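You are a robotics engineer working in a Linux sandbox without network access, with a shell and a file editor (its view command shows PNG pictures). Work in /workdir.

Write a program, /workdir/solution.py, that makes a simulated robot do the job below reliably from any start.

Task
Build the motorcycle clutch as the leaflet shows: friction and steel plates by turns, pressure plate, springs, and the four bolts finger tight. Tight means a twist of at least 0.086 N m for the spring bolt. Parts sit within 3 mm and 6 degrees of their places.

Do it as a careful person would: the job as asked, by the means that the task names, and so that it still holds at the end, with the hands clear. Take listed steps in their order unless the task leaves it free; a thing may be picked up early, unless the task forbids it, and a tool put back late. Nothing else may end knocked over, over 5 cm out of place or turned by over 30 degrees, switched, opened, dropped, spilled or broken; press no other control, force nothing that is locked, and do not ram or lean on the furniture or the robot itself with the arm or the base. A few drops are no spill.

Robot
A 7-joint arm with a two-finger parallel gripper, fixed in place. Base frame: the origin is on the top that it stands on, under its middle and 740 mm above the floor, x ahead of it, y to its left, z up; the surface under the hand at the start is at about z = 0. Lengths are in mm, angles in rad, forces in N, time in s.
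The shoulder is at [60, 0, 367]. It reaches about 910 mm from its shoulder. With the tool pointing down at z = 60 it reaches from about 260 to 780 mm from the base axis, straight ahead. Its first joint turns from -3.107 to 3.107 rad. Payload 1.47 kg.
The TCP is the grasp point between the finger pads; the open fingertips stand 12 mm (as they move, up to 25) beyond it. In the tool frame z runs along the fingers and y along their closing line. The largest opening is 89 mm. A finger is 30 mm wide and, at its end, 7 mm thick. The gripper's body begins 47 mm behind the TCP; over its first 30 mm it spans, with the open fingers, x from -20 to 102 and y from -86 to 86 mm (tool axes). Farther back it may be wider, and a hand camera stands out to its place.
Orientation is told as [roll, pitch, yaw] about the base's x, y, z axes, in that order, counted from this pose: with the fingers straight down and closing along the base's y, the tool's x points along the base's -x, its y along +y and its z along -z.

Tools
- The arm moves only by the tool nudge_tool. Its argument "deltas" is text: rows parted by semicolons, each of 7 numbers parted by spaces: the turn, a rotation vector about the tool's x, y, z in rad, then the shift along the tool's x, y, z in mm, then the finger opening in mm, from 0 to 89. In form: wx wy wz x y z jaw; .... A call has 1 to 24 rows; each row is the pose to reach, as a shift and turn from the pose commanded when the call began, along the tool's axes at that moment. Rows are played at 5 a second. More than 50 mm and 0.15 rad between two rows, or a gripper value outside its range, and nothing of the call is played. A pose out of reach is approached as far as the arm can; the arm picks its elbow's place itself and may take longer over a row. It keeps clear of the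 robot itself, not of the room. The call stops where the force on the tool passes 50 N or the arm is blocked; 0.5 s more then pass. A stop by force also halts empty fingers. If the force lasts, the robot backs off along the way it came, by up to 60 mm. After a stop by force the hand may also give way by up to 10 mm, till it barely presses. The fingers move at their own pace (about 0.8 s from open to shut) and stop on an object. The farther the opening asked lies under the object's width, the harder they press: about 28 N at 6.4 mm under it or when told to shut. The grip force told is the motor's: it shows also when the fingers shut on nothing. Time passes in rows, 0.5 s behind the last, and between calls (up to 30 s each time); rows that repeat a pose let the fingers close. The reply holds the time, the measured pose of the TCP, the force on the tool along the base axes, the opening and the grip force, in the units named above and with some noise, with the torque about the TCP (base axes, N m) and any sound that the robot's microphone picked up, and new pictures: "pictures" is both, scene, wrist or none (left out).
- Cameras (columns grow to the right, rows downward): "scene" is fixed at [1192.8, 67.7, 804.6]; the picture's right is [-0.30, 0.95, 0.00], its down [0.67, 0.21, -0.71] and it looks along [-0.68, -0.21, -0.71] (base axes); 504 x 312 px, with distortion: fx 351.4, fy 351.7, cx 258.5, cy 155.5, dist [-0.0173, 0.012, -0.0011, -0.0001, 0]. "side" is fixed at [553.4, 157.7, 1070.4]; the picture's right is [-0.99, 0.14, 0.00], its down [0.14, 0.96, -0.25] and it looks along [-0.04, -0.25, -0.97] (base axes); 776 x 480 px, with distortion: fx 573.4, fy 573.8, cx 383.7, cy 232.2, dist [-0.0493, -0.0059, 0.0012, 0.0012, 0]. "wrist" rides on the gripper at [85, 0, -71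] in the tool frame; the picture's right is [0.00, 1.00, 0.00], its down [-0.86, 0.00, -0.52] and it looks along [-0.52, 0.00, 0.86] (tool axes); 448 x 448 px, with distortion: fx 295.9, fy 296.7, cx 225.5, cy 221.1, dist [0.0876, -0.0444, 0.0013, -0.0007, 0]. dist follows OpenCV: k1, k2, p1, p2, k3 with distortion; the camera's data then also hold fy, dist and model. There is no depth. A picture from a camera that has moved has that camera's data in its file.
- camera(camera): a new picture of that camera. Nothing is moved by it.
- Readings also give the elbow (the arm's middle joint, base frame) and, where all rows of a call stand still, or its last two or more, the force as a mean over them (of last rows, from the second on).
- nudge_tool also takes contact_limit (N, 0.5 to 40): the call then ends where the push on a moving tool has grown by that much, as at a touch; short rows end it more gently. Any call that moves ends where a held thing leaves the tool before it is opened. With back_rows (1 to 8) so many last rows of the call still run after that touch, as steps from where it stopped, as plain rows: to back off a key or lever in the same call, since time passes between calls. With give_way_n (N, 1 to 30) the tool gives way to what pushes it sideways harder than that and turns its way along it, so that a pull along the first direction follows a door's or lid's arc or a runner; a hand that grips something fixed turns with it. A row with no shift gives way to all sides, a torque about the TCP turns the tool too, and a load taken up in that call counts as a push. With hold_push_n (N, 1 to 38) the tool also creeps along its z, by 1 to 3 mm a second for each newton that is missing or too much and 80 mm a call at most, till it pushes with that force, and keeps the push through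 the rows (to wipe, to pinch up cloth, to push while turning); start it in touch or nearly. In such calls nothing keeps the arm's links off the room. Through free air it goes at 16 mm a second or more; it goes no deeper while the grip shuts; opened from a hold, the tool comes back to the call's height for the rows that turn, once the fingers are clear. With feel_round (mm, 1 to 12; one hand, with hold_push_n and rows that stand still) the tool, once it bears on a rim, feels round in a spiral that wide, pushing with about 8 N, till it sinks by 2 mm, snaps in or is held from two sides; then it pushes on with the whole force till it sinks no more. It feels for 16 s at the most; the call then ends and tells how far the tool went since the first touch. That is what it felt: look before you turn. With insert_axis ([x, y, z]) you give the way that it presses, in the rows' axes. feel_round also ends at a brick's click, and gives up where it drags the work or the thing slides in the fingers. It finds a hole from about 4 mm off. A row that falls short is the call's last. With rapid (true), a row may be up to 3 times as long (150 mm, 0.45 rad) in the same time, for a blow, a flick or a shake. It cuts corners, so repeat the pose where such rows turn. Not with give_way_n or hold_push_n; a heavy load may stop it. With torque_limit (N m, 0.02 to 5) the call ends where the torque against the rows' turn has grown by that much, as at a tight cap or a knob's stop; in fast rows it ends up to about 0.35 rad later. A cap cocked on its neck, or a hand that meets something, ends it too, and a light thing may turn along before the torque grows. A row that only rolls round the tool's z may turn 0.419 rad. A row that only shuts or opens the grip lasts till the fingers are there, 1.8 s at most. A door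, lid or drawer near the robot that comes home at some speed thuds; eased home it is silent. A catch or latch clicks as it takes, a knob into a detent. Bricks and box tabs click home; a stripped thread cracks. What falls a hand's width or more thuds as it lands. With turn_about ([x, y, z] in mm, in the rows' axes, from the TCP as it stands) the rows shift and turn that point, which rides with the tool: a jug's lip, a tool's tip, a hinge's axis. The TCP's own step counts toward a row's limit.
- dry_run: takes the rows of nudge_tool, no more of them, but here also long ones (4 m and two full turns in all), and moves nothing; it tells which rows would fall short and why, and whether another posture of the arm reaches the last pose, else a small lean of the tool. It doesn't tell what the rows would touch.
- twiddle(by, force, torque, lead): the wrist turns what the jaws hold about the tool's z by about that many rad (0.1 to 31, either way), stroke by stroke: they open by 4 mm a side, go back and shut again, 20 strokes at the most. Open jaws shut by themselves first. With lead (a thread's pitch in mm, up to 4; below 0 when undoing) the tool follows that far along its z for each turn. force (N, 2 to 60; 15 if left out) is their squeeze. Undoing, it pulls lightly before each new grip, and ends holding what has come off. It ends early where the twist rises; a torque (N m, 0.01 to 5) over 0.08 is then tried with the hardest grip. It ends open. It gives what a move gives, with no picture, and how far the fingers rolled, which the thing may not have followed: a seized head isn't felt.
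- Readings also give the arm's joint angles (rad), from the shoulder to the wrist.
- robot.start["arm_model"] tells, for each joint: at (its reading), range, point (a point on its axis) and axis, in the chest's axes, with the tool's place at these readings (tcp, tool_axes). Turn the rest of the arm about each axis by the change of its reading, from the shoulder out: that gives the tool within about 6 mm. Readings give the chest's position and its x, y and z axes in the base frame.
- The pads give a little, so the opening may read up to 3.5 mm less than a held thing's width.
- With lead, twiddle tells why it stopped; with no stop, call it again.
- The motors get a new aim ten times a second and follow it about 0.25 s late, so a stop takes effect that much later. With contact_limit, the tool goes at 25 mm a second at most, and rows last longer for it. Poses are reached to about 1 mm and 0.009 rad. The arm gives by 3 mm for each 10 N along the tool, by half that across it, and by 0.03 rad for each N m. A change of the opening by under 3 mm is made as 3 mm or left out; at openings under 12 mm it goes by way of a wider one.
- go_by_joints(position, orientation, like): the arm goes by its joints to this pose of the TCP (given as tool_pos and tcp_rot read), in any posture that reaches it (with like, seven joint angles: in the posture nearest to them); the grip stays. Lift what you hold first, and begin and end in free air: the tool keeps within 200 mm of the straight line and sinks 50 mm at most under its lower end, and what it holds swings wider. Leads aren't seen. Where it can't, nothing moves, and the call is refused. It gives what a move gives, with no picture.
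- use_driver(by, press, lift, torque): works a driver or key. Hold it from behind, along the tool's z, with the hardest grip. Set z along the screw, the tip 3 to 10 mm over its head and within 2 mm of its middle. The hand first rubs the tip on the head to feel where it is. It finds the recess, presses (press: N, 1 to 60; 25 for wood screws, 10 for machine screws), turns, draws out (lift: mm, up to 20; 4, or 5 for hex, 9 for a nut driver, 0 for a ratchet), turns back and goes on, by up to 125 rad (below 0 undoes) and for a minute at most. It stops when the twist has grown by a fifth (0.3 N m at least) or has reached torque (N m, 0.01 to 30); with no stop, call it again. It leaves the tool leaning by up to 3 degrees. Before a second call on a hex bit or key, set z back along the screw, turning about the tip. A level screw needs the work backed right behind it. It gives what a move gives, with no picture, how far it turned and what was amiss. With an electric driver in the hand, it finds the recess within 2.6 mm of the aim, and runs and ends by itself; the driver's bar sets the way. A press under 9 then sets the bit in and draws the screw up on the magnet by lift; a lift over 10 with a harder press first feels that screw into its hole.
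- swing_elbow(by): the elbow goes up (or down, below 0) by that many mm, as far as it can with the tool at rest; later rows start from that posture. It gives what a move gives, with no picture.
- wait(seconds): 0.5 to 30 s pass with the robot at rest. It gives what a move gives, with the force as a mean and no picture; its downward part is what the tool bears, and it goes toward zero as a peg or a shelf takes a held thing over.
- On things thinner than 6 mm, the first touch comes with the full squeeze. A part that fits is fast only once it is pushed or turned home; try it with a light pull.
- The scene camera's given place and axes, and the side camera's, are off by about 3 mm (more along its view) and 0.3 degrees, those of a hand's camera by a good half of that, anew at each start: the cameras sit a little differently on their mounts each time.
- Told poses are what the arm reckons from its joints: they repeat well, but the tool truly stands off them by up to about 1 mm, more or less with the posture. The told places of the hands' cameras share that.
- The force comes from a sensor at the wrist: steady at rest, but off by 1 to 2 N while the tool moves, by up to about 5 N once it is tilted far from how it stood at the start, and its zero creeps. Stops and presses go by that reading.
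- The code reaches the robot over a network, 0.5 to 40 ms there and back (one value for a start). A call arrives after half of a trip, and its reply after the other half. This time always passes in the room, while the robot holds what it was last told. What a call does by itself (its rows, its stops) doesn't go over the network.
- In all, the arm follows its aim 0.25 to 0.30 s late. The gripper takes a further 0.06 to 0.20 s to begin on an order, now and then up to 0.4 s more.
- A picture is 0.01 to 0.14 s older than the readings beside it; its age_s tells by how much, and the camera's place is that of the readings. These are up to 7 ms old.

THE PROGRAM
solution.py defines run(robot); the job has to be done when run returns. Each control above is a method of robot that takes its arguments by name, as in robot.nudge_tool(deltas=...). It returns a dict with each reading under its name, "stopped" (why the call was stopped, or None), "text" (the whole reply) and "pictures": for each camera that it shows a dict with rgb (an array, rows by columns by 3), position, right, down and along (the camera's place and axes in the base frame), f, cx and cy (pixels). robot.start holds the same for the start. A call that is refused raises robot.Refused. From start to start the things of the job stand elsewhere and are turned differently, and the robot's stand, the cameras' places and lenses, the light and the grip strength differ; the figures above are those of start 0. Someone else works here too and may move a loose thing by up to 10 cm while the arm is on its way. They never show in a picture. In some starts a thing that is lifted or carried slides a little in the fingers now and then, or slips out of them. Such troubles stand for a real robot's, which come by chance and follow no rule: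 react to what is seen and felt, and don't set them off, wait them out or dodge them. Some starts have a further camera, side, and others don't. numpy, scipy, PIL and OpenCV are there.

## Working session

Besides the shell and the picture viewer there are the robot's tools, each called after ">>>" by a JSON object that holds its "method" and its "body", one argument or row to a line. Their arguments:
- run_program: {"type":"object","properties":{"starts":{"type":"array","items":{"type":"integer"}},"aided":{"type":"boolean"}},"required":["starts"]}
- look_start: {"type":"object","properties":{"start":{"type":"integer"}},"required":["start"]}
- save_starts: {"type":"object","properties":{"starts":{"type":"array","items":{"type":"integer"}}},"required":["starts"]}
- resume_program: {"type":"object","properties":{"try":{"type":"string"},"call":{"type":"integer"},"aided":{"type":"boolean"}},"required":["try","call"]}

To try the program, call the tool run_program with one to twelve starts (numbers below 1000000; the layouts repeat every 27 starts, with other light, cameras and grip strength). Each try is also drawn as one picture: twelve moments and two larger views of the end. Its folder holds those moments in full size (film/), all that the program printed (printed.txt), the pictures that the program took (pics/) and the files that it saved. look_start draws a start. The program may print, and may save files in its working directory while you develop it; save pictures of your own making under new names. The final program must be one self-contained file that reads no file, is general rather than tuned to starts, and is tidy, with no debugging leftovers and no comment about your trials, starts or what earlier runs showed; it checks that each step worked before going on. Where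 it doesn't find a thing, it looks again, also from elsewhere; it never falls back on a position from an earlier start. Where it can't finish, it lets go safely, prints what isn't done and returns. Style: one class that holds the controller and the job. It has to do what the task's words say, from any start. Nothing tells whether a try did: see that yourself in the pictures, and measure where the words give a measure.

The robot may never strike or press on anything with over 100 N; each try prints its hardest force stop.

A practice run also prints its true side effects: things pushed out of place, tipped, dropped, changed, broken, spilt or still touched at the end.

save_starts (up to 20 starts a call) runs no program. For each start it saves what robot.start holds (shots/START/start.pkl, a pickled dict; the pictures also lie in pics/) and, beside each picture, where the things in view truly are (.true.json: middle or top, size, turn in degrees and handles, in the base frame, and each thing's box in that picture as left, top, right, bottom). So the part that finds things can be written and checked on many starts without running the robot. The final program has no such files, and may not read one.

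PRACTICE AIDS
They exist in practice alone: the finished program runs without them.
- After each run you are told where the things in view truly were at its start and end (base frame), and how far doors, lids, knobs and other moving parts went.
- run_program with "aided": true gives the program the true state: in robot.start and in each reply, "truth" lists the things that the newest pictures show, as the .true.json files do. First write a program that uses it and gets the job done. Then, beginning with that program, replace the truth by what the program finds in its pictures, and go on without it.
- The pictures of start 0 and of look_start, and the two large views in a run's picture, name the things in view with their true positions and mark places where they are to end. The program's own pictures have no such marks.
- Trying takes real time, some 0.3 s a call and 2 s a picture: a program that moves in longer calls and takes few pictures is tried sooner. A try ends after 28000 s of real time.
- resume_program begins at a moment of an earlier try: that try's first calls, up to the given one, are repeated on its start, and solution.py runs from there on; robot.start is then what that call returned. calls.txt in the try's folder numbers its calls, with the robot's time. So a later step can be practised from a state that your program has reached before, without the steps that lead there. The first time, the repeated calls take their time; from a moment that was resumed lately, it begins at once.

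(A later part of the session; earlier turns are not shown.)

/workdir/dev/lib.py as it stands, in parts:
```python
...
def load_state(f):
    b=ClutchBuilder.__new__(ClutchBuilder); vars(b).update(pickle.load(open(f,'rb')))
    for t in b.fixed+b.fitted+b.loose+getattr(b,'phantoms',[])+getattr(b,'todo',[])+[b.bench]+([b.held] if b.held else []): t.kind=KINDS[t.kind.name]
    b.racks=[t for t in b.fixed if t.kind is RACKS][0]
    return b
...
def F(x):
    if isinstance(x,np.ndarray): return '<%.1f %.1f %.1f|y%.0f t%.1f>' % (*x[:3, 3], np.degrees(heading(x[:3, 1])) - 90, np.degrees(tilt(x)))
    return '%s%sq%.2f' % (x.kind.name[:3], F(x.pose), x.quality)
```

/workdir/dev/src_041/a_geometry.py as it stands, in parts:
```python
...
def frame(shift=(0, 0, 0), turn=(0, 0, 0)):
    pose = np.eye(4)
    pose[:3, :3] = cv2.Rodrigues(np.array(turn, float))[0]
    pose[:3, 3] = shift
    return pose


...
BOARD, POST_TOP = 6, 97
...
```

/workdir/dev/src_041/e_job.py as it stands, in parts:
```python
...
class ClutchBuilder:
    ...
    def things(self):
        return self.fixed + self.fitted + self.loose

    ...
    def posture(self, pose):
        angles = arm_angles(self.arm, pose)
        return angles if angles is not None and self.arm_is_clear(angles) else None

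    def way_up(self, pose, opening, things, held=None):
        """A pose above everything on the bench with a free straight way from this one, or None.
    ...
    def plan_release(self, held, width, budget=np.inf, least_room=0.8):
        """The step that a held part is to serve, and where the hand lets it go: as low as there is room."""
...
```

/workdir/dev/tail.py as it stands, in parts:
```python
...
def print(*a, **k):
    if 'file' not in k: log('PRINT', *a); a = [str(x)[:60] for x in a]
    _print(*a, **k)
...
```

>>> {"method": "run_program", "body": {
  "starts": [86,91,92,112,113,114,115,116,117,118,119,120],
  "aided": true
}}

```text
start 86: the program ran to its end; ended at 765 s after 465 calls; force stops 0; side effects: none; picture: runs/041_start86/film.png
truly, at the start (base frame, mm): friction plate middle [673.0, -239.0, 18.0], turned 135.0 degrees; steel plate middle [412.0, 23.0, 17.0], turned 135.0 degrees; friction plate middle [562.0, -351.0, 18.0], turned 135.0 degrees; steel plate middle [298.0, -91.0, 17.0], turned 135.0 degrees; friction plate middle [783.0, -349.0, 18.0], turned 135.0 degrees; steel plate middle [321.0, 123.0, 17.0], turned 136.0 degrees; friction plate middle [670.0, -462.0, 18.0], turned 135.0 degrees; pressure plate middle [202.0, 22.0, 18.0], turned 131.0 degrees; clutch spring middle [557.0, -177.0, 8.0], turned -47.0 degrees; clutch spring middle [550.0, -125.0, 17.0], turned 133.0 degrees; clutch spring middle [484.0, -72.0, 17.0], turned -68.0 degrees; clutch spring middle [504.0, -140.0, 11.0], turned -57.0 degrees; spring bolt middle [668.0, -93.0, 11.0], turned 112.0 degrees; spring bolt middle [597.0, -89.0, 14.0], turned 135.0 degrees; spring bolt middle [561.0, -54.0, 14.0], turned 135.0 degrees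; spring bolt middle [557.0, -9.0, 11.0], turned -142.0 degrees
truly, at the end (base frame, mm): friction plate middle [443.0, -207.0, 51.0], turned 45.0 degrees; steel plate middle [443.0, -208.0, 53.0], turned 44.0 degrees; friction plate middle [443.0, -208.0, 55.0], turned 45.0 degrees; steel plate middle [443.0, -208.0, 58.0], turned 45.0 degrees; friction plate middle [444.0, -207.0, 65.0], turned 45.0 degrees; steel plate middle [443.0, -207.0, 63.0], turned 45.0 degrees; friction plate middle [444.0, -207.0, 60.0], turned 45.0 degrees; pressure plate middle [444.0, -207.0, 78.0], turned 45.0 degrees; clutch spring middle [557.0, -177.0, 8.0], turned -47.0 degrees; clutch spring middle [550.0, -125.0, 17.0], turned 133.0 degrees; clutch spring middle [484.0, -72.0, 17.0], turned -68.0 degrees; clutch spring middle [504.0, -140.0, 11.0], turned -57.0 degrees; spring bolt middle [668.0, -93.0, 11.0], turned 112.0 degrees; spring bolt middle [597.0, -89.0, 14.0], turned 135.0 degrees; spring bolt middle [561.0, -54.0, 14.0], turned 135.0 degrees; spring bolt middle [557.0, -9.0, 11.0], turned -142.0 degrees
Setback: it found no way there; nothing moved.
Setback: it found no way there; nothing moved.
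Setback: it found no way there; nothing moved.
Setback: it found no way there; nothing moved.
Setback: it found no way there; nothing moved.
Setback: it found no way there; nothing moved.
Setback: it found no way there; nothing moved.
Setback: it found no way there; nothing moved.
Setback: it found no way there; nothing moved.
Setback: it found no way there; nothing moved.
Setback: it found no way there; nothing moved.
Setback: it found no way there; nothing moved.
Not fitted: spring, spring, spring, spring, bolt, bolt, bolt, bolt
fitted 8 real 620

start 91: the program ran to its end; ended at 1575 s after 725 calls; force stops 0; side effects: none; picture: runs/041_start91/film.png
truly, at the start (base frame, mm): friction plate middle [673.0, -239.0, 18.0], turned 135.0 degrees; steel plate middle [412.0, 23.0, 17.0], turned 135.0 degrees; friction plate middle [560.0, -352.0, 18.0], turned 135.0 degrees; steel plate middle [292.0, -84.0, 17.0], turned 131.0 degrees; friction plate middle [783.0, -349.0, 18.0], turned 135.0 degrees; steel plate middle [302.0, 132.0, 17.0], turned 135.0 degrees; friction plate middle [670.0, -462.0, 18.0], turned 135.0 degrees; pressure plate middle [216.0, 30.0, 18.0], turned 137.0 degrees; clutch spring middle [568.0, -195.0, 8.0], turned -32.0 degrees; clutch spring middle [558.0, -96.0, 17.0], turned -104.0 degrees; clutch spring middle [521.0, -158.0, 11.0], turned -143.0 degrees; clutch spring middle [464.0, -88.0, 8.0], turned -48.0 degrees; spring bolt middle [666.0, -117.0, 11.0], turned 166.0 degrees; spring bolt middle [641.0, -90.0, 11.0], turned 149.0 degrees; spring bolt middle [590.0, -6.0, 11.0], turned -66.0 degrees; spring bolt middle [526.0, -18.0, 14.0], turned 135.0 degrees
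truly, at the end (base frame, mm): friction plate middle [444.0, -207.0, 55.0], turned 45.0 degrees; steel plate middle [444.0, -207.0, 53.0], turned 45.0 degrees; friction plate middle [443.0, -207.0, 51.0], turned 45.0 degrees; steel plate middle [443.0, -207.0, 58.0], turned 45.0 degrees; friction plate middle [444.0, -207.0, 65.0], turned 45.0 degrees; steel plate middle [443.0, -207.0, 62.0], turned 46.0 degrees; friction plate middle [444.0, -206.0, 60.0], turned 45.0 degrees; pressure plate middle [444.0, -207.0, 78.0], turned 135.0 degrees; clutch spring middle [416.0, -208.0, 86.0], turned -49.0 degrees; clutch spring middle [471.0, -207.0, 86.0], turned -136.0 degrees; clutch spring middle [443.0, -180.0, 86.0], turned 149.0 degrees; clutch spring middle [444.0, -234.0, 86.0], turned -93.0 degrees; spring bolt middle [443.0, -234.0, 97.0], turned 162.0 degrees; spring bolt middle [443.0, -180.0, 97.0], turned 94.0 degrees; spring bolt middle [470.0, -207.0, 97.0], turned -116.0 degrees; spring bolt middle [416.0, -207.0, 97.0], turned -176.0 degrees
The clutch is built.
fitted 16 real 1508

start 92: the program ran to its end; ended at 1796 s after 802 calls; force stops 0; side effects: none; picture: runs/041_start92/film.png
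truly, at the start (base frame, mm): friction plate middle [695.0, 257.0, 18.0], turned 180.0 degrees; steel plate middle [324.0, 241.0, 17.0], turned -180.0 degrees; friction plate middle [695.0, 97.0, 18.0], turned 180.0 degrees; steel plate middle [325.0, 97.0, 17.0], turned 180.0 degrees; friction plate middle [850.0, 257.0, 18.0], turned 180.0 degrees; steel plate middle [190.0, 260.0, 17.0], turned 179.0 degrees; friction plate middle [850.0, 97.0, 18.0], turned 180.0 degrees; pressure plate middle [190.0, 83.0, 18.0], turned -180.0 degrees; clutch spring middle [588.0, 215.0, 8.0], turned -173.0 degrees; clutch spring middle [539.0, 226.0, 11.0], turned -134.0 degrees; clutch spring middle [498.0, 201.0, 11.0], turned 66.0 degrees; clutch spring middle [458.0, 210.0, 8.0], turned -1.0 degrees; spring bolt middle [652.0, 355.0, 11.0], turned 20.0 degrees; spring bolt middle [535.0, 309.0, 14.0], turned 180.0 degrees; spring bolt middle [485.0, 309.0, 14.0], turned 180.0 degrees; spring bolt middle [435.0, 309.0, 14.0], turned 180.0 degrees
truly, at the end (base frame, mm): friction plate middle [509.0, 117.0, 51.0], turned 90.0 degrees; steel plate middle [510.0, 116.0, 53.0], turned 180.0 degrees; friction plate middle [511.0, 116.0, 55.0], turned 90.0 degrees; steel plate middle [510.0, 116.0, 58.0], turned 90.0 degrees; friction plate middle [510.0, 117.0, 65.0], turned 91.0 degrees; steel plate middle [510.0, 117.0, 62.0], turned 90.0 degrees; friction plate middle [510.0, 117.0, 60.0], turned 90.0 degrees; pressure plate middle [510.0, 117.0, 78.0], turned -180.0 degrees; clutch spring middle [529.0, 98.0, 86.0], turned -73.0 degrees; clutch spring middle [491.0, 135.0, 86.0], turned -145.0 degrees; clutch spring middle [529.0, 136.0, 86.0], turned -13.0 degrees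; clutch spring middle [491.0, 97.0, 86.0], turned -111.0 degrees; spring bolt middle [529.0, 136.0, 97.0], turned 7.0 degrees; spring bolt middle [491.0, 98.0, 97.0], turned -148.0 degrees; spring bolt middle [491.0, 136.0, 97.0], turned 56.0 degrees; spring bolt middle [529.0, 98.0, 97.0], turned -173.0 degrees
Setback: the friction plate slipped out of the fingers.
Setback: the friction plate is not in its seat.
Setback: the bolt slipped out of the fingers.
The clutch is built.
fitted 16 real 1678

start 112: the program ran to its end; ended at 1721 s after 809 calls; force stops 0; side effects: none; picture: runs/041_start112/film.png
truly, at the start (base frame, mm): friction plate middle [695.0, 257.0, 18.0], turned 180.0 degrees; steel plate middle [319.0, 265.0, 17.0], turned 179.0 degrees; friction plate middle [695.0, 97.0, 18.0], turned 180.0 degrees; steel plate middle [325.0, 97.0, 17.0], turned 180.0 degrees; friction plate middle [850.0, 257.0, 18.0], turned 180.0 degrees; steel plate middle [167.0, 258.0, 17.0], turned 179.0 degrees; friction plate middle [850.0, 97.0, 18.0], turned 180.0 degrees; pressure plate middle [193.0, 123.0, 18.0], turned 175.0 degrees; clutch spring middle [589.0, 208.0, 8.0], turned -22.0 degrees; clutch spring middle [513.0, 213.0, 8.0], turned -14.0 degrees; clutch spring middle [478.0, 200.0, 11.0], turned -89.0 degrees; clutch spring middle [424.0, 226.0, 8.0], turned -90.0 degrees; spring bolt middle [589.0, 287.0, 17.0], turned 79.0 degrees; spring bolt middle [599.0, 347.0, 11.0], turned 1.0 degrees; spring bolt middle [477.0, 351.0, 9.0], turned -92.0 degrees; spring bolt middle [420.0, 340.0, 11.0], turned -180.0 degrees
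truly, at the end (base frame, mm): friction plate middle [510.0, 117.0, 51.0], turned 90.0 degrees; steel plate middle [510.0, 117.0, 53.0], turned -180.0 degrees; friction plate middle [510.0, 116.0, 55.0], turned 90.0 degrees; steel plate middle [510.0, 117.0, 58.0], turned 89.0 degrees; friction plate middle [510.0, 117.0, 65.0], turned 90.0 degrees; steel plate middle [510.0, 117.0, 62.0], turned 89.0 degrees; friction plate middle [511.0, 117.0, 60.0], turned 90.0 degrees; pressure plate middle [510.0, 117.0, 78.0], turned 180.0 degrees; clutch spring middle [491.0, 136.0, 86.0], turned 2.0 degrees; clutch spring middle [529.0, 98.0, 86.0], turned 66.0 degrees; clutch spring middle [528.0, 136.0, 86.0], turned -178.0 degrees; clutch spring middle [491.0, 98.0, 86.0], turned 78.0 degrees; spring bolt middle [491.0, 98.0, 97.0], turned 91.0 degrees; spring bolt middle [529.0, 136.0, 97.0], turned -74.0 degrees; spring bolt middle [491.0, 136.0, 97.0], turned -5.0 degrees; spring bolt middle [529.0, 98.0, 97.0], turned 161.0 degrees
The clutch is built.
fitted 16 real 1640

start 113: the program ran to its end; ended at 1610 s after 762 calls; force stops 2, the hardest at 222 N; side effects: none; picture: runs/041_start113/film.png
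truly, at the start (base frame, mm): friction plate middle [673.0, -239.0, 18.0], turned 135.0 degrees; steel plate middle [412.0, 23.0, 17.0], turned 135.0 degrees; friction plate middle [562.0, -351.0, 18.0], turned 135.0 degrees; steel plate middle [298.0, -91.0, 17.0], turned 135.0 degrees; friction plate middle [783.0, -349.0, 18.0], turned 135.0 degrees; steel plate middle [321.0, 123.0, 17.0], turned 136.0 degrees; friction plate middle [670.0, -462.0, 18.0], turned 135.0 degrees; pressure plate middle [202.0, 22.0, 18.0], turned 131.0 degrees; clutch spring middle [557.0, -177.0, 8.0], turned -47.0 degrees; clutch spring middle [550.0, -125.0, 17.0], turned 133.0 degrees; clutch spring middle [484.0, -72.0, 17.0], turned -68.0 degrees; clutch spring middle [504.0, -140.0, 11.0], turned -57.0 degrees; spring bolt middle [668.0, -93.0, 11.0], turned 112.0 degrees; spring bolt middle [597.0, -89.0, 14.0], turned 135.0 degrees; spring bolt middle [561.0, -54.0, 14.0], turned 135.0 degrees; spring bolt middle [557.0, -9.0, 11.0], turned -142.0 degrees
truly, at the end (base frame, mm): friction plate middle [443.0, -207.0, 51.0], turned 45.0 degrees; steel plate middle [444.0, -207.0, 53.0], turned 45.0 degrees; friction plate middle [443.0, -208.0, 55.0], turned 45.0 degrees; steel plate middle [444.0, -207.0, 58.0], turned 44.0 degrees; friction plate middle [443.0, -208.0, 65.0], turned 45.0 degrees; steel plate middle [444.0, -207.0, 62.0], turned 45.0 degrees; friction plate middle [443.0, -208.0, 60.0], turned 45.0 degrees; pressure plate middle [444.0, -207.0, 78.0], turned 45.0 degrees; clutch spring middle [471.0, -207.0, 86.0], turned -124.0 degrees; clutch spring middle [417.0, -207.0, 86.0], turned 112.0 degrees; clutch spring middle [444.0, -181.0, 86.0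], turned -152.0 degrees; clutch spring middle [444.0, -235.0, 86.0], turned -139.0 degrees; spring bolt middle [470.0, -207.0, 97.0], turned 65.0 degrees; spring bolt middle [416.0, -207.0, 97.0], turned -155.0 degrees; spring bolt middle [443.0, -234.0, 97.0], turned 156.0 degrees; spring bolt middle [443.0, -180.0, 97.0], turned -140.0 degrees
Setback: a move fell short: the force on the tool passed its
Setback: a move fell short: the force on the tool passed its
Setback: the spring has to be taken anew.
The clutch is built.
fitted 16 real 1546

start 114: the program ran to its end; ended at 1507 s after 719 calls; force stops 0; side effects: none; picture: runs/041_start114/film.png
truly, at the start (base frame, mm): friction plate middle [695.0, 257.0, 18.0], turned -180.0 degrees; steel plate middle [316.0, 258.0, 17.0], turned -177.0 degrees; friction plate middle [695.0, 97.0, 18.0], turned -180.0 degrees; steel plate middle [325.0, 97.0, 17.0], turned -180.0 degrees; friction plate middle [850.0, 257.0, 18.0], turned -180.0 degrees; steel plate middle [170.0, 257.0, 17.0], turned -180.0 degrees; friction plate middle [850.0, 97.0, 18.0], turned -180.0 degrees; pressure plate middle [181.0, 115.0, 18.0], turned 168.0 degrees; clutch spring middle [588.0, 199.0, 11.0], turned -14.0 degrees; clutch spring middle [523.0, 250.0, 17.0], turned 179.0 degrees; clutch spring middle [434.0, 213.0, 11.0], turned 173.0 degrees; clutch spring middle [422.0, 169.0, 11.0], turned -76.0 degrees; spring bolt middle [592.0, 278.0, 17.0], turned -91.0 degrees; spring bolt middle [535.0, 309.0, 14.0], turned -180.0 degrees; spring bolt middle [463.0, 345.0, 11.0], turned -52.0 degrees; spring bolt middle [435.0, 309.0, 14.0], turned -180.0 degrees
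truly, at the end (base frame, mm): friction plate middle [510.0, 116.0, 51.0], turned 90.0 degrees; steel plate middle [510.0, 118.0, 53.0], turned 90.0 degrees; friction plate middle [510.0, 117.0, 55.0], turned 90.0 degrees; steel plate middle [510.0, 118.0, 58.0], turned 90.0 degrees; friction plate middle [510.0, 116.0, 65.0], turned 90.0 degrees; steel plate middle [511.0, 117.0, 62.0], turned 90.0 degrees; friction plate middle [510.0, 116.0, 60.0], turned 90.0 degrees; pressure plate middle [510.0, 117.0, 78.0], turned 180.0 degrees; clutch spring middle [530.0, 136.0, 86.0], turned -11.0 degrees; clutch spring middle [491.0, 98.0, 86.0], turned 158.0 degrees; clutch spring middle [529.0, 98.0, 86.0], turned 171.0 degrees; clutch spring middle [491.0, 136.0, 86.0], turned -56.0 degrees; spring bolt middle [529.0, 98.0, 97.0], turned -34.0 degrees; spring bolt middle [491.0, 98.0, 97.0], turned -121.0 degrees; spring bolt middle [529.0, 136.0, 97.0], turned -61.0 degrees; spring bolt middle [491.0, 136.0, 97.0], turned -142.0 degrees
The clutch is built.
fitted 16 real 1419

start 115: the program ran to its end; ended at 1565 s after 731 calls; force stops 0; side effects: none; picture: runs/041_start115/film.png
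truly, at the start (base frame, mm): friction plate middle [673.0, -168.0, 18.0], turned 135.0 degrees; steel plate middle [405.0, 97.0, 17.0], turned 138.0 degrees; friction plate middle [560.0, -281.0, 18.0], turned 135.0 degrees; steel plate middle [296.0, -14.0, 17.0], turned 139.0 degrees; friction plate middle [783.0, -278.0, 18.0], turned 135.0 degrees; steel plate middle [302.0, 203.0, 17.0], turned 135.0 degrees; friction plate middle [670.0, -391.0, 18.0], turned 135.0 degrees; pressure plate middle [201.0, 97.0, 18.0], turned 133.0 degrees; clutch spring middle [566.0, -127.0, 11.0], turned 48.0 degrees; clutch spring middle [526.0, -79.0, 11.0], turned 32.0 degrees; clutch spring middle [490.0, -53.0, 11.0], turned 24.0 degrees; clutch spring middle [476.0, -16.0, 11.0], turned -108.0 degrees; spring bolt middle [665.0, -45.0, 11.0], turned 96.0 degrees; spring bolt middle [637.0, -2.0, 11.0], turned -161.0 degrees; spring bolt middle [561.0, 17.0, 14.0], turned 135.0 degrees; spring bolt middle [577.0, 80.0, 11.0], turned -115.0 degrees
truly, at the end (base frame, mm): friction plate middle [443.0, -137.0, 51.0], turned 45.0 degrees; steel plate middle [444.0, -137.0, 53.0], turned 44.0 degrees; friction plate middle [444.0, -136.0, 55.0], turned 45.0 degrees; steel plate middle [443.0, -137.0, 58.0], turned 44.0 degrees; friction plate middle [444.0, -136.0, 65.0], turned 45.0 degrees; steel plate middle [443.0, -136.0, 62.0], turned 45.0 degrees; friction plate middle [443.0, -136.0, 60.0], turned 45.0 degrees; pressure plate middle [443.0, -137.0, 78.0], turned 45.0 degrees; clutch spring middle [471.0, -136.0, 86.0], turned 51.0 degrees; clutch spring middle [443.0, -110.0, 86.0], turned 2.0 degrees; clutch spring middle [443.0, -164.0, 86.0], turned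 -50.0 degrees; clutch spring middle [417.0, -136.0, 86.0], turned -159.0 degrees; spring bolt middle [443.0, -109.0, 97.0], turned 132.0 degrees; spring bolt middle [443.0, -163.0, 97.0], turned -176.0 degrees; spring bolt middle [416.0, -136.0, 97.0], turned -125.0 degrees; spring bolt middle [470.0, -136.0, 97.0], turned -151.0 degrees
The clutch is built.
fitted 16 real 1421

start 116: the program ran to its end; ended at 1571 s after 763 calls; force stops 0; side effects: none; picture: runs/041_start116/film.png
truly, at the start (base frame, mm): friction plate middle [355.0, -7.0, 18.0], turned 0.0 degrees; steel plate middle [749.0, -11.0, 17.0], turned 2.0 degrees; friction plate middle [355.0, 153.0, 18.0], turned 0.0 degrees; steel plate middle [726.0, 159.0, 17.0], turned 3.0 degrees; friction plate middle [200.0, -7.0, 18.0], turned 0.0 degrees; steel plate middle [880.0, -7.0, 17.0], turned 0.0 degrees; friction plate middle [200.0, 153.0, 18.0], turned 0.0 degrees; pressure plate middle [881.0, 134.0, 18.0], turned 0.0 degrees; clutch spring middle [481.0, 31.0, 11.0], turned 149.0 degrees; clutch spring middle [502.0, -13.0, 17.0], turned -4.0 degrees; clutch spring middle [529.0, 48.0, 11.0], turned -116.0 degrees; clutch spring middle [603.0, 43.0, 11.0], turned 75.0 degrees; spring bolt middle [394.0, -105.0, 11.0], turned -117.0 degrees; spring bolt middle [515.0, -59.0, 14.0], turned 0.0 degrees; spring bolt middle [565.0, -59.0, 14.0], turned 0.0 degrees; spring bolt middle [660.0, -98.0, 11.0], turned -14.0 degrees
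truly, at the end (base frame, mm): friction plate middle [540.0, 133.0, 51.0], turned -90.0 degrees; steel plate middle [540.0, 133.0, 53.0], turned 90.0 degrees; steel plate middle [540.0, 134.0, 58.0], turned -90.0 degrees; friction plate middle [540.0, 134.0, 65.0], turned -90.0 degrees; steel plate middle [540.0, 132.0, 62.0], turned 90.0 degrees; friction plate middle [540.0, 133.0, 60.0], turned -90.0 degrees; pressure plate middle [540.0, 133.0, 78.0], turned 90.0 degrees; clutch spring middle [559.0, 152.0, 86.0], turned 155.0 degrees; clutch spring middle [521.0, 114.0, 86.0], turned 16.0 degrees; clutch spring middle [559.0, 115.0, 86.0], turned -27.0 degrees; clutch spring middle [521.0, 152.0, 86.0], turned 97.0 degrees; spring bolt middle [559.0, 114.0, 97.0], turned -65.0 degrees; spring bolt middle [521.0, 152.0, 97.0], turned 141.0 degrees; spring bolt middle [559.0, 152.0, 97.0], turned 112.0 degrees; spring bolt middle [521.0, 114.0, 97.0], turned 44.0 degrees; leaflet middle [658.0, 405.0, 133.0], turned 2.0 degrees
The clutch is built.
fitted 16 real 1422

start 117: the program ran to its end; ended at 1656 s after 820 calls; force stops 0; side effects: none; picture: runs/041_start117/film.png
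truly, at the start (base frame, mm): friction plate middle [709.0, -204.0, 18.0], turned 135.0 degrees; steel plate middle [447.0, 58.0, 17.0], turned 135.0 degrees; friction plate middle [595.0, -317.0, 18.0], turned 135.0 degrees; steel plate middle [334.0, -55.0, 17.0], turned 135.0 degrees; friction plate middle [818.0, -313.0, 18.0], turned 135.0 degrees; steel plate middle [335.0, 145.0, 17.0], turned 136.0 degrees; friction plate middle [705.0, -426.0, 18.0], turned 135.0 degrees; pressure plate middle [240.0, 52.0, 18.0], turned 133.0 degrees; clutch spring middle [599.0, -159.0, 11.0], turned -48.0 degrees; clutch spring middle [618.0, -117.0, 17.0], turned 139.0 degrees; clutch spring middle [532.0, -97.0, 11.0], turned 168.0 degrees; clutch spring middle [515.0, -25.0, 17.0], turned 162.0 degrees; spring bolt middle [777.0, -137.0, 11.0], turned -116.0 degrees; spring bolt middle [632.0, -54.0, 14.0], turned 135.0 degrees; spring bolt middle [627.0, 5.0, 11.0], turned 96.0 degrees; spring bolt middle [579.0, -30.0, 17.0], turned -39.0 degrees
truly, at the end (base frame, mm): friction plate middle [479.0, -172.0, 51.0], turned 45.0 degrees; steel plate middle [479.0, -171.0, 53.0], turned 45.0 degrees; friction plate middle [479.0, -172.0, 55.0], turned 46.0 degrees; steel plate middle [478.0, -172.0, 58.0], turned 45.0 degrees; friction plate middle [479.0, -172.0, 65.0], turned 45.0 degrees; steel plate middle [479.0, -172.0, 62.0], turned 135.0 degrees; friction plate middle [479.0, -172.0, 60.0], turned 45.0 degrees; pressure plate middle [479.0, -172.0, 78.0], turned 45.0 degrees; clutch spring middle [479.0, -199.0, 86.0], turned -64.0 degrees; clutch spring middle [479.0, -145.0, 86.0], turned 133.0 degrees; clutch spring middle [452.0, -172.0, 86.0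], turned 92.0 degrees; clutch spring middle [505.0, -172.0, 86.0], turned 146.0 degrees; spring bolt middle [506.0, -172.0, 97.0], turned -86.0 degrees; spring bolt middle [452.0, -172.0, 97.0], turned -162.0 degrees; spring bolt middle [479.0, -145.0, 97.0], turned 130.0 degrees; spring bolt middle [479.0, -199.0, 97.0], turned -13.0 degrees
The clutch is built.
fitted 16 real 1567

start 118: the program ran to its end; ended at 1587 s after 722 calls; force stops 0; side effects: none; picture: runs/041_start118/film.png
truly, at the start (base frame, mm): friction plate middle [673.0, -239.0, 18.0], turned 135.0 degrees; steel plate middle [412.0, 23.0, 17.0], turned 135.0 degrees; friction plate middle [560.0, -352.0, 18.0], turned 135.0 degrees; steel plate middle [292.0, -84.0, 17.0], turned 131.0 degrees; friction plate middle [783.0, -349.0, 18.0], turned 135.0 degrees; steel plate middle [302.0, 132.0, 17.0], turned 135.0 degrees; friction plate middle [670.0, -462.0, 18.0], turned 135.0 degrees; pressure plate middle [216.0, 30.0, 18.0], turned 137.0 degrees; clutch spring middle [568.0, -195.0, 8.0], turned -32.0 degrees; clutch spring middle [558.0, -96.0, 17.0], turned -104.0 degrees; clutch spring middle [521.0, -158.0, 11.0], turned -143.0 degrees; clutch spring middle [464.0, -88.0, 8.0], turned -48.0 degrees; spring bolt middle [666.0, -117.0, 11.0], turned 166.0 degrees; spring bolt middle [641.0, -90.0, 11.0], turned 149.0 degrees; spring bolt middle [590.0, -6.0, 11.0], turned -66.0 degrees; spring bolt middle [526.0, -18.0, 14.0], turned 135.0 degrees
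truly, at the end (base frame, mm): friction plate middle [443.0, -208.0, 51.0], turned 45.0 degrees; steel plate middle [443.0, -207.0, 53.0], turned 45.0 degrees; friction plate middle [443.0, -208.0, 55.0], turned 45.0 degrees; steel plate middle [442.0, -207.0, 58.0], turned 45.0 degrees; friction plate middle [444.0, -207.0, 65.0], turned 45.0 degrees; steel plate middle [443.0, -208.0, 62.0], turned 45.0 degrees; friction plate middle [444.0, -206.0, 60.0], turned 45.0 degrees; pressure plate middle [443.0, -207.0, 78.0], turned 135.0 degrees; clutch spring middle [417.0, -207.0, 86.0], turned -58.0 degrees; clutch spring middle [471.0, -207.0, 86.0], turned -119.0 degrees; clutch spring middle [443.0, -179.0, 86.0], turned 153.0 degrees; clutch spring middle [443.0, -235.0, 86.0], turned -57.0 degrees; spring bolt middle [470.0, -207.0, 97.0], turned 92.0 degrees; spring bolt middle [443.0, -180.0, 97.0], turned 130.0 degrees; spring bolt middle [443.0, -234.0, 97.0], turned -87.0 degrees; spring bolt middle [416.0, -207.0, 97.0], turned -166.0 degrees
The clutch is built.
fitted 16 real 1489

start 119: the program ran to its end; ended at 1601 s after 737 calls; force stops 0; side effects: none; picture: runs/041_start119/film.png
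truly, at the start (base frame, mm): friction plate middle [695.0, 257.0, 18.0], turned -180.0 degrees; steel plate middle [324.0, 241.0, 17.0], turned -180.0 degrees; friction plate middle [695.0, 97.0, 18.0], turned -180.0 degrees; steel plate middle [325.0, 97.0, 17.0], turned -180.0 degrees; friction plate middle [850.0, 257.0, 18.0], turned -180.0 degrees; steel plate middle [190.0, 260.0, 17.0], turned 179.0 degrees; friction plate middle [850.0, 97.0, 18.0], turned -180.0 degrees; pressure plate middle [190.0, 84.0, 18.0], turned -180.0 degrees; clutch spring middle [588.0, 215.0, 8.0], turned -173.0 degrees; clutch spring middle [539.0, 226.0, 11.0], turned -134.0 degrees; clutch spring middle [498.0, 201.0, 11.0], turned 66.0 degrees; clutch spring middle [458.0, 210.0, 8.0], turned -1.0 degrees; spring bolt middle [652.0, 355.0, 11.0], turned 21.0 degrees; spring bolt middle [535.0, 309.0, 14.0], turned -180.0 degrees; spring bolt middle [485.0, 309.0, 14.0], turned -180.0 degrees; spring bolt middle [435.0, 309.0, 14.0], turned -180.0 degrees
truly, at the end (base frame, mm): friction plate middle [510.0, 117.0, 51.0], turned 90.0 degrees; steel plate middle [510.0, 117.0, 53.0], turned -180.0 degrees; friction plate middle [509.0, 117.0, 55.0], turned 90.0 degrees; steel plate middle [511.0, 117.0, 58.0], turned 90.0 degrees; friction plate middle [510.0, 117.0, 65.0], turned 90.0 degrees; steel plate middle [510.0, 118.0, 62.0], turned 90.0 degrees; friction plate middle [511.0, 117.0, 60.0], turned 90.0 degrees; pressure plate middle [510.0, 117.0, 78.0], turned -180.0 degrees; clutch spring middle [529.0, 99.0, 86.0], turned -79.0 degrees; clutch spring middle [491.0, 137.0, 86.0], turned -149.0 degrees; clutch spring middle [529.0, 136.0, 86.0], turned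 -18.0 degrees; clutch spring middle [491.0, 98.0, 86.0], turned -17.0 degrees; spring bolt middle [529.0, 136.0, 97.0], turned -171.0 degrees; spring bolt middle [491.0, 98.0, 97.0], turned -112.0 degrees; spring bolt middle [529.0, 98.0, 97.0], turned -138.0 degrees; spring bolt middle [491.0, 136.0, 97.0], turned -135.0 degrees
Setback: the bolt slipped out of the fingers.
The clutch is built.
fitted 16 real 1451

start 120: the program ran to its end; ended at 2068 s after 925 calls; force stops 0; side effects: none; picture: runs/041_start120/film.png
truly, at the start (base frame, mm): friction plate middle [705.0, -200.0, 18.0], turned 139.0 degrees; steel plate middle [446.0, 65.0, 17.0], turned 135.0 degrees; friction plate middle [594.0, -317.0, 18.0], turned 134.0 degrees; steel plate middle [334.0, -55.0, 17.0], turned 135.0 degrees; friction plate middle [818.0, -313.0, 18.0], turned 135.0 degrees; steel plate middle [337.0, 168.0, 17.0], turned 135.0 degrees; friction plate middle [705.0, -426.0, 18.0], turned 135.0 degrees; pressure plate middle [239.0, 50.0, 18.0], turned 134.0 degrees; clutch spring middle [604.0, -141.0, 11.0], turned -63.0 degrees; clutch spring middle [552.0, -105.0, 11.0], turned 18.0 degrees; clutch spring middle [584.0, -85.0, 17.0], turned 128.0 degrees; clutch spring middle [478.0, -19.0, 17.0], turned 123.0 degrees; spring bolt middle [668.0, -89.0, 14.0], turned 135.0 degrees; spring bolt middle [662.0, -24.0, 11.0], turned 114.0 degrees; spring bolt middle [616.0, 18.0, 11.0], turned -10.0 degrees; spring bolt middle [573.0, 53.0, 11.0], turned -21.0 degrees
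truly, at the end (base frame, mm): friction plate middle [479.0, -172.0, 51.0], turned 45.0 degrees; steel plate middle [479.0, -172.0, 53.0], turned 45.0 degrees; friction plate middle [479.0, -172.0, 55.0], turned 44.0 degrees; steel plate middle [479.0, -173.0, 58.0], turned 45.0 degrees; friction plate middle [479.0, -172.0, 65.0], turned 45.0 degrees; steel plate middle [478.0, -172.0, 62.0], turned 45.0 degrees; friction plate middle [479.0, -171.0, 60.0], turned 45.0 degrees; pressure plate middle [479.0, -172.0, 78.0], turned 45.0 degrees; clutch spring middle [451.0, -172.0, 86.0], turned -64.0 degrees; clutch spring middle [479.0, -199.0, 86.0], turned -42.0 degrees; clutch spring middle [479.0, -145.0, 86.0], turned 129.0 degrees; clutch spring middle [506.0, -172.0, 86.0], turned 141.0 degrees; spring bolt middle [452.0, -172.0, 97.0], turned -170.0 degrees; spring bolt middle [479.0, -199.0, 97.0], turned 71.0 degrees; spring bolt middle [506.0, -172.0, 97.0], turned -10.0 degrees; spring bolt middle [479.0, -145.0, 97.0], turned -36.0 degrees
The clutch is built.
fitted 16 real 1951
```

```bash
cd /workdir; grep -h locate_leaflet runs/041_*/log.txt | cut -c1-80; dev/lg 041_start86 230 | awk '/===== spring/{f=1} f' | head -24; echo; dev/lg 041_start113 230 | awk '/===== spring/{f=1} f' | head -40
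```

```text
   9    16  locate_leaflet  [  -8.4 -189.7   20.6] 
   9    15  locate_leaflet  [  11.7 -217.5    2.3] 
   9    14  locate_leaflet  [  48.8 -202.6  -13.8] 
   9    15  locate_leaflet  [  42.9 -146.2    1.1] 
   9    16  locate_leaflet  [-121.1 -173.3    1.1] 
  13    17  locate_leaflet  [  92.  -212.6   -8. ] 
   9    15  locate_leaflet  [  37.9 -217.     1.1] 
   9    16  locate_leaflet  [  83.4 -196.4   -3.4] 
   9    14  locate_leaflet  [  17.4 -183.9   -3.4] 
   9    16  locate_leaflet  [  10.7 -216.8    2.3] 
   9    14  locate_leaflet  [  34.8 -216.3    1.1] 
   9    15  locate_leaflet  [  85.4 -192.5   -3.4] 
 285   409  ===== spring 8
 297   435    REFUSED go_by_joints it found no way there; nothing moved
 299   438    REFUSED go_by_joints it found no way there; nothing moved
 300   438    REFUSED go_by_joints it found no way there; nothing moved
 300   438  search_for RAISED Refused('it found no way there; nothing moved')
 300   438  PRINT Setback: it found no way there; nothing moved.
 300   438  ===== spring 8
 312   465    REFUSED go_by_joints it found no way there; nothing moved
 314   467    REFUSED go_by_joints it found no way there; nothing moved
 315   467    REFUSED go_by_joints it found no way there; nothing moved
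 315   467  search_for RAISED Refused('it found no way there; nothing moved')
 315   467  PRINT Setback: it found no way there; nothing moved.
 315   467  ===== spring 8
 327   495    REFUSED go_by_joints it found no way there; nothing moved
 329   497    REFUSED go_by_joints it found no way there; nothing moved
 330   497    REFUSED go_by_joints it found no way there; nothing moved
 330   497  search_for RAISED Refused('it found no way there; nothing moved')
 330   497  PRINT Setback: it found no way there; nothing moved.
 330   497  ===== spring 8
 342   524    REFUSED go_by_joints it found no way there; nothing moved
 344   527    REFUSED go_by_joints it found no way there; nothing moved
 345   527    REFUSED go_by_joints it found no way there; nothing moved
 345   527  search_for RAISED Refused('it found no way there; nothing moved')
 345   527  PRINT Setback: it found no way there; nothing moved.

 292   416  ===== spring 8
 299   427  inspect spr<556.4 -177.7 8.3|y43 t86.5>q0.63  
 299   427  plan_grasp {cost=2.25 least=1.50 depth=6.00 width=17 opening=23 pose=<557.0 -177.1 28.0|y-137 t17.2> touch=True total=10.91}  (22s)
 309   463    * nudge_tool stopped in row 7: the force on the tool changed by as much a [556.7, -177.5, 28.1] F [0.1, 0.0, 0.9] w 22.4 
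 311   466  pick  [17.30 spr<5.4 0.0 18.9|y-180 t76.2>q0.00 [-0.2  0.8 -0.1  1.8 -0.3  0.8 -0.8]] 
 312   467    measure_held spr<556.5 -177.2 24.1|y43 t87.0>q0.25 [spr<5.6 -0.4 19.1|y-180 t76.0>q0.25 17.30 v75 true-est [ 0.5  0.2 -0.1] tilt 90] 
 312   467    plan_release {cost=6.31 step=step seat=<19.1 19.1 86.5|y-165 t0.0> pose=<398.4 -197.5 85.3|y-210 t76.0> rise=11.50 total=17.96}  
 314   471    * go_by_joints the force on the tool passed its limit at 222 N (the reading [531.6, -207.7, 61.9] F [0.3, 0.4, 3.5] w 17.3 
 314   471    POSTURE [-1.03, 0.98, 0.37, 2.33, -0.4, -0.3, -1.18] [-0.45, 0.625, 0.059, 2.019, -0.304, 0.534, -0.939]
 314   471  place RAISED Setback('a move fell short: the force on the tool passed its limit at 222 N (the readings are from after the stop); the commanded pose is now the measured one')
 314   471  PRINT Setback: a move fell short: the force on the tool passed its limit at 222 N (the readings are from after the stop); the commanded pose is now the measured one.
 315   472    measure_held spr<533.8 -205.1 42.3|y46 t82.3>q0.28 [spr<5.5 -0.9 19.0|y-180 t75.7>q0.28 17.30 v76 true-est [ 1.2  0.1 -0.3] tilt 100] 
 315   472    plan_release {cost=6.26 step=step seat=<19.1 19.1 86.5|y-165 t0.0> pose=<398.2 -198.0 85.4|y-210 t75.7> rise=11.50 total=17.88}  
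 318   478    * go_by_joints the force on the tool passed its limit at 53 N (the readings [459.5, -272.0, 100.2] F [-0.1, -0.4, -0.6] w 17.3 
 318   478    POSTURE [-1.86, 1.73, 0.81, 2.84, -0.53, -1.58, -1.51] [-1.843, 1.206, 0.777, 2.557, -0.534, -0.749, -1.335]
 318   478  place RAISED Setback('a move fell short: the force on the tool passed its limit at 53 N (the readings are from after the stop); the commanded pose is now the measured one')
 318   478  PRINT Setback: a move fell short: the force on the tool passed its limit at 53 N (the readings are from after the stop); the commanded pose is now the measured one.
 319   479    measure_held spr<479.0 -271.9 95.6|y2 t22.4>q0.29 [spr<5.7 -0.7 19.2|y-180 t75.6>q0.29 17.30 v77 true-est [ 1.  -1.1  0.4] tilt 159] 
 324   488      * nudge_tool stopped in row 5: the force on the tool changed by as much a [615.0, -296.7, 33.8] F [0.9, -0.4, 0.3] w 17.3 
 327   491    set_down  <618.9 -297.4 65.7|y-197 t17.2> 
 327   491  place RAISED Setback('the spring has to be taken anew')
 327   491  PRINT Setback: the spring has to be taken anew.
 327   491  ===== spring 8
 337   505  inspect spr<549.2 -125.9 17.7|y-180 t1.2>q0.67  
 337   505  plan_grasp {cost=0.02 least=5 depth=10.00 width=17 opening=23 pose=<548.7 -125.8 43.7|y-195 t1.2> touch=False total=0.57}  
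 354   528  pick  [16.70 spr<-0.4 0.0 25.4|y-16 t0.4>q0.00 [-0.2  0.6 -0.   2.1  0.   0.4 -0. ]] 
 355   529    measure_held spr<549.5 -126.4 33.9|y-180 t0.7>q0.31 [spr<-0.1 0.1 25.6|y-16 t0.5>q0.31 16.70 v82 true-est [ 0.5  0.4 -0.9] tilt 0] 
 355   529    plan_release {cost=0.01 step=step seat=<19.1 19.1 86.5|y30 t0.0> pose=<415.8 -207.0 111.6|y-211 t0.5> rise=4.00 total=1.47}  
 359   534    measure_held spr<414.7 -207.0 128.8|y-195 t0.2>q0.30 [spr<-0.2 0.4 25.5|y-16 t0.7>q0.30 16.70 v83 true-est [ 0.3  1.  -0.8] tilt 1] 
 361   536    measure_held spr<416.1 -207.8 111.8|y-196 t0.3>q0.29 [spr<-0.1 0.4 25.6|y-16 t0.9>q0.29 16.70 v84 true-est [ 0.9  0.8 -0.8] tilt 0] 
 363   540    feel_in  <415.5 -207.1 116.0|y-211 t1.2> 
 366   544  place  [<415.2 -206.3 147.4|y-211 t1.2> 0 [-0.5  0.1 -0.   2.5  0.   0.5  0. ]] 
 370   549  sight_fitted spr<416.1 -207.0 87.7|y-225 t1.3>q0.52 v85 
 370   549  ===== spring 9
 378   559  inspect spr<503.5 -140.1 10.8|y-177 t0.8>q0.66  
 378   559  plan_grasp {cost=4.13 least=5 depth=10.00 width=17 opening=23 pose=<507.8 -135.9 36.9|y-132 t0.8> touch=False total=4.70}  
 391   577  pick  [16.70 spr<-6.2 0.0 26.6|y45 t0.4>q0.00 [-0.3  0.5  0.   2.2  0.   0.4 -1.1]] 
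 392   578    measure_held spr<502.7 -139.8 26.5|y-177 t1.2>q0.28 [spr<-6.6 -0.0 26.3|y45 t0.4>q0.28 16.70 v90 true-est [0.3 0.8 0.5] tilt 0] 
 392   578    plan_release {cost=0.03 step=step seat=<-19.1 19.1 86.5|y-30 t0.0> pose=<448.5 -237.6 112.3|y-211 t0.4> rise=4.00 total=0.93}  
 396   583    measure_held spr<442.8 -233.9 129.1|y-255 t0.2>q0.27 [spr<-6.8 -0.2 26.0|y45 t0.3>q0.27 16.70 v91 true-est [ 0.2 -0.1 -0.1] tilt 1] 
```

```bash
cd /workdir; sed -n 311,319p runs/041_start113/c.txt | cut -c1-330; echo; sed -n 286,300p runs/041_start86/c.txt | cut -c1-300; python3 - <<'E'
exec(open('/workdir/dev/lib.py').read())
print(sorted(glob.glob('runs/041_start113/state31*')))
b=load_state('runs/041_start113/state311.pkl')
print(b.angles, F(b.hand))
plan=b.plan_release(b.held,b.width)
above=POST_TOP+10.5-plan.seat[2,3]
goal=frame(Z*(above+22))@plan.pose
print(F(goal), b.posture(goal))
up=b.way_up(goal,b.width,b.things(),b.held); print(F(up), b.posture(up))
u0=b.way_up(b.hand,b.width,b.things(),b.held); print(F(u0), b.posture(u0))
E
grep -h -B1 -A1 POSTURE runs/03[7-9]*/log.txt runs/04*/log.txt | grep POSTURE | wc -l;  grep  POSTURE runs/03[7-9]*/log.txt runs/04*/log.txt | cut -c6-170 | head -40
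```

```text
311 glide move nudge_tool  -0.0000 0.0000 -0.0000 -4.682 -0.061 -15.299 0.0 {} -> [556.8, -177.4, 43.7] [-0.005, -0.297, -2.388] F [0.4, -0.4, 0.3] w 17.3 None
312 look _look2 nudge_tool 0.0000 0.0000 0.0000 0.000 0.000 0.000 0.0 {'pictures': 'wrist'} -> [557.0, -177.4, 44.0] [-0.004, -0.297, -2.388] F [0.5, -0.3, 0.0] w 17.3 None
313 glide move nudge_tool  -0.0000 0.0000 -0.0000 -34.950 -0.457 -114.194 0.0 {} -> [555.8, -176.6, 163.2] [-0.005, -0.297, -2.388] F [0.5, 0.0, -0.3] w 17.3 None
314 swing travel go_by_joints  {'position': [473.53188745969726, -163.58087418166508, -46.458900289440294]} -> [531.6, -207.7, 61.9] [0.028, -0.115, -2.34] F [0.3, 0.4, 3.5] w 17.3 the force on the tool passed its limit at 222 N (the readings are from after the stop); the commanded pose is now the measured one
315 look _look2 nudge_tool 0.0000 0.0000 0.0000 0.000 0.000 0.000 0.0 {'pictures': 'wrist'} -> [531.7, -207.7, 61.8] [0.028, -0.115, -2.34] F [-0.1, 0.6, 3.5] w 17.3 None
316 glide move nudge_tool  0.0000 -0.0000 0.0000 -11.683 2.832 -101.103 0.0 {} -> [531.2, -206.6, 163.0] [0.033, -0.113, -2.341] F [0.5, 0.1, 0.3] w 17.3 None
317 swing travel go_by_joints  {'position': [517.4184520360167, -277.30167677596376, 134.53576076860455]} -> [517.3, -277.3, 134.7] [0.62, 0.342, -2.224] F [-0.2, -0.4, -0.5] w 17.3 None
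318 swing travel go_by_joints  {'position': [398.2492558902245, -197.96690777384754, 155.81795715974235]} -> [459.5, -272.0, 100.2] [0.541, 0.988, -2.646] F [-0.1, -0.4, -0.6] w 17.3 the force on the tool passed its limit at 53 N (the readings are from after the stop); the commanded pose is now the measured one
319 look _look2 nudge_tool 0.0000 0.0000 0.0000 0.000 0.000 0.000 0.0 {'pictures': 'wrist'} -> [459.5, -271.9, 100.1] [0.543, 0.988, -2.646] F [0.5, -1.4, 0.6] w 17.3 None

286 swing travel go_by_joints  {'position': [280.03308462680394, 21.20720051348863, 163.81653485358527]} -> [279.3, 21.5, 163.6] [0.003, -0.143, -3.142] F [-0.7, 0.0, -0.5] w 88.9 None
287 look _look2 nudge_tool 0.0000 0.0000 0.0000 0.000 0.000 0.000 89.0 {'pictures': 'wrist'} -> [280.1, 21.2, 164.4] [-0.002, -0.148, -3.14] F [-0.5, 0.0, -0.5] w 88.9 None
288 swing travel go_by_joints  {'position': [201.63401330540583, -62.50035447494571, 160.91672775805714]} -> [201.2, -62.7, 160.6] [-0.004, 0.848, -1.572] F [-1.1, 1.0, -0.9] w 88.9 None
289 look _look2 nudge_tool 0.0000 0.0000 0.0000 0.000 0.000 0.000 89.0 {'pictures': 'wrist'} -> [201.3, -62.6, 160.6] [-0.005, 0.848, -1.572] F [-1.0, 0.9, -0.7] w 88.9 None
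290 swing travel go_by_joints  {'position': [269.52964892586164, 60.40653480666882, 163.8165464151494]} -> [269.4, 60.1, 164.0] [0.0, -0.152, -2.616] F [-0.5, 0.1, -0.3] w 88.9 None
291 look _look2 nudge_tool 0.0000 0.0000 0.0000 0.000 0.000 0.000 89.0 {'pictures': 'wrist'} -> [269.5, 60.0, 164.0] [0.0, -0.152, -2.616] F [-0.4, 0.1, -0.4] w 88.9 None
292 swing travel go_by_joints  {'position': [201.63424742182522, 104.91468245501886, 160.91654619892324]} -> [201.6, 104.7, 160.8] [-0.002, 0.85, 1.571] F [0.5, 0.2, -0.7] w 88.9 None
293 look _look2 nudge_tool 0.0000 0.0000 0.0000 0.000 0.000 0.000 89.0 {'pictures': 'wrist'} -> [201.6, 104.6, 160.8] [0.0, 0.848, 1.573] F [0.6, 0.2, -0.7] w 88.9 None
294 swing travel go_by_joints  {'position': [241.5538233915512, -13.592546038428338, 210.8471179590456]} -> [241.6, -13.3, 211.3] [0.061, -0.438, 3.102] F [-0.5, -0.1, -0.5] w 88.9 None
295 swing travel go_by_joints  {'position': [167.90787705769384, -77.61754000489793, 171.77600102076755]} -> [167.6, -77.3, 171.8] [0.002, 0.703, -1.576] F [-0.8, 1.0, -0.5] w 88.9 None
296 look _look2 nudge_tool 0.0000 0.0000 0.0000 0.000 0.000 0.000 89.0 {'pictures': 'wrist'} -> [167.9, -77.3, 171.8] [0.0, 0.702, -1.576] F [-0.9, 0.8, -0.5] w 88.9 None
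298 take_posture swing go_by_joints  {'position': [215.40847678459784, -64.39326401073134, 187.873637397667]} -> [215.6, -64.1, 188.0] [-0.413, 0.141, -2.848] F [-1.0, 0.6, -0.7] w 88.9 None
301 swing travel go_by_joints  {'position': [280.03308462680394, 21.20720051348863, 163.81653485358527]} -> [280.2, 21.6, 163.6] [0.0, -0.148, 3.14] F [-0.5, 0.0, -0.3] w 88.9 None
302 look _look2 nudge_tool 0.0000 0.0000 0.0000 0.000 0.000 0.000 89.0 {'pictures': 'wrist'} -> [280.2, 21.3, 163.6] [-0.002, -0.148, 3.14] F [-0.5, 0.0, -0.4] w 88.9 None
303 swing travel go_by_joints  {'position': [201.63401330540583, -62.50035447494571, 160.91672775805714]} -> [202.1, -62.4, 161.4] [-0.007, 0.85, -1.58] F [-1.0, 1.0, -0.7] w 88.9 None
['runs/041_start113/state311.pkl', 'runs/041_start113/state314.pkl', 'runs/041_start113/state318.pkl']
[-0.19  0.77 -0.08  1.8  -0.28  0.76 -0.78] <556.8 -177.4 43.7|y-137 t17.0>
<398.8 -197.3 128.3|y-210 t76.2> [-1.81  1.75  0.71  2.76 -0.62 -1.58 -1.45]
<398.8 -197.3 155.6|y-210 t76.2> [-1.86  1.74  0.8   2.83 -0.54 -1.58 -1.52]
<556.8 -177.4 163.4|y-137 t17.0> [-0.2   0.52 -0.06  1.82 -0.26  0.99 -0.84]
13
039_start73/log.txt: 330   456    POSTURE [-0.42, 0.13, 0.0, 2.39, 0.0, 0.63, 0.11] [-0.26, 0.264, -0.014, 2.192, -0.003, 0.689, -0.487]
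039_start74/log.txt: 190   283    POSTURE [0.83, -0.01, -0.02, 2.53, -0.43, 0.75, 2.19] [0.424, -0.012, 0.384, 2.532, -0.421, 0.75, 2.182]
039_start74/log.txt: 193   291    POSTURE [0.82, -0.03, 0.0, 2.63, 0.0, 0.53, 0.03] [0.464, -0.026, 0.356, 2.63, 0.019, 0.532, 0.016]
039_start74/log.txt: 544   907    POSTURE [-0.26, 0.01, 0.0, 2.58, 0.06, 0.46, -0.31] [0.04, 0.01, -0.302, 2.578, 0.065, 0.459, -0.312]
039_start77/log.txt: 155   246    POSTURE [0.35, 0.3, 0.0, 2.19, 0.02, 0.66, 0.34] [0.201, 0.497, 0.045, 1.869, -0.024, 0.78, -0.696]
040_start101/log.txt: 206   292    POSTURE [0.83, -0.01, -0.02, 2.54, -0.43, 0.75, 2.19] [0.412, -0.012, 0.401, 2.536, -0.424, 0.752, 2.189]
040_start101/log.txt: 209   300    POSTURE [0.81, -0.03, 0.0, 2.63, 0.01, 0.54, 0.02] [0.456, -0.028, 0.365, 2.628, 0.028, 0.541, 0.007]
040_start75/log.txt: 626  1152    POSTURE [0.3, 0.19, 0.0, 2.3, 0.0, 0.67, 0.05] [0.407, 0.183, -0.005, 2.3, -0.012, 0.668, -0.284]
040_start91/log.txt:1032  2542    POSTURE [0.11, 0.03, -0.03, 2.45, -1.03, 1.06, 2.37] [-0.255, 0.031, 0.337, 2.452, -1.037, 1.072, 2.372]
041_start113/log.txt: 314   471    POSTURE [-1.03, 0.98, 0.37, 2.33, -0.4, -0.3, -1.18] [-0.45, 0.625, 0.059, 2.019, -0.304, 0.534, -0.939]
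041_start113/log.txt: 318   478    POSTURE [-1.86, 1.73, 0.81, 2.84, -0.53, -1.58, -1.51] [-1.843, 1.206, 0.777, 2.557, -0.534, -0.749, -1.335]
041_start118/log.txt: 504   887    POSTURE [-0.53, 0.03, 0.0, 2.56, 0.0, 0.46, -0.0] [-0.182, 0.03, -0.344, 2.553, 0.017, 0.463, -0.016]
041_start91/log.txt: 524   880    POSTURE [-0.52, 0.03, -0.0, 2.55, 0.0, 0.46, -0.0] [-0.178, 0.03, -0.344, 2.553, 0.021, 0.459, -0.017]
```

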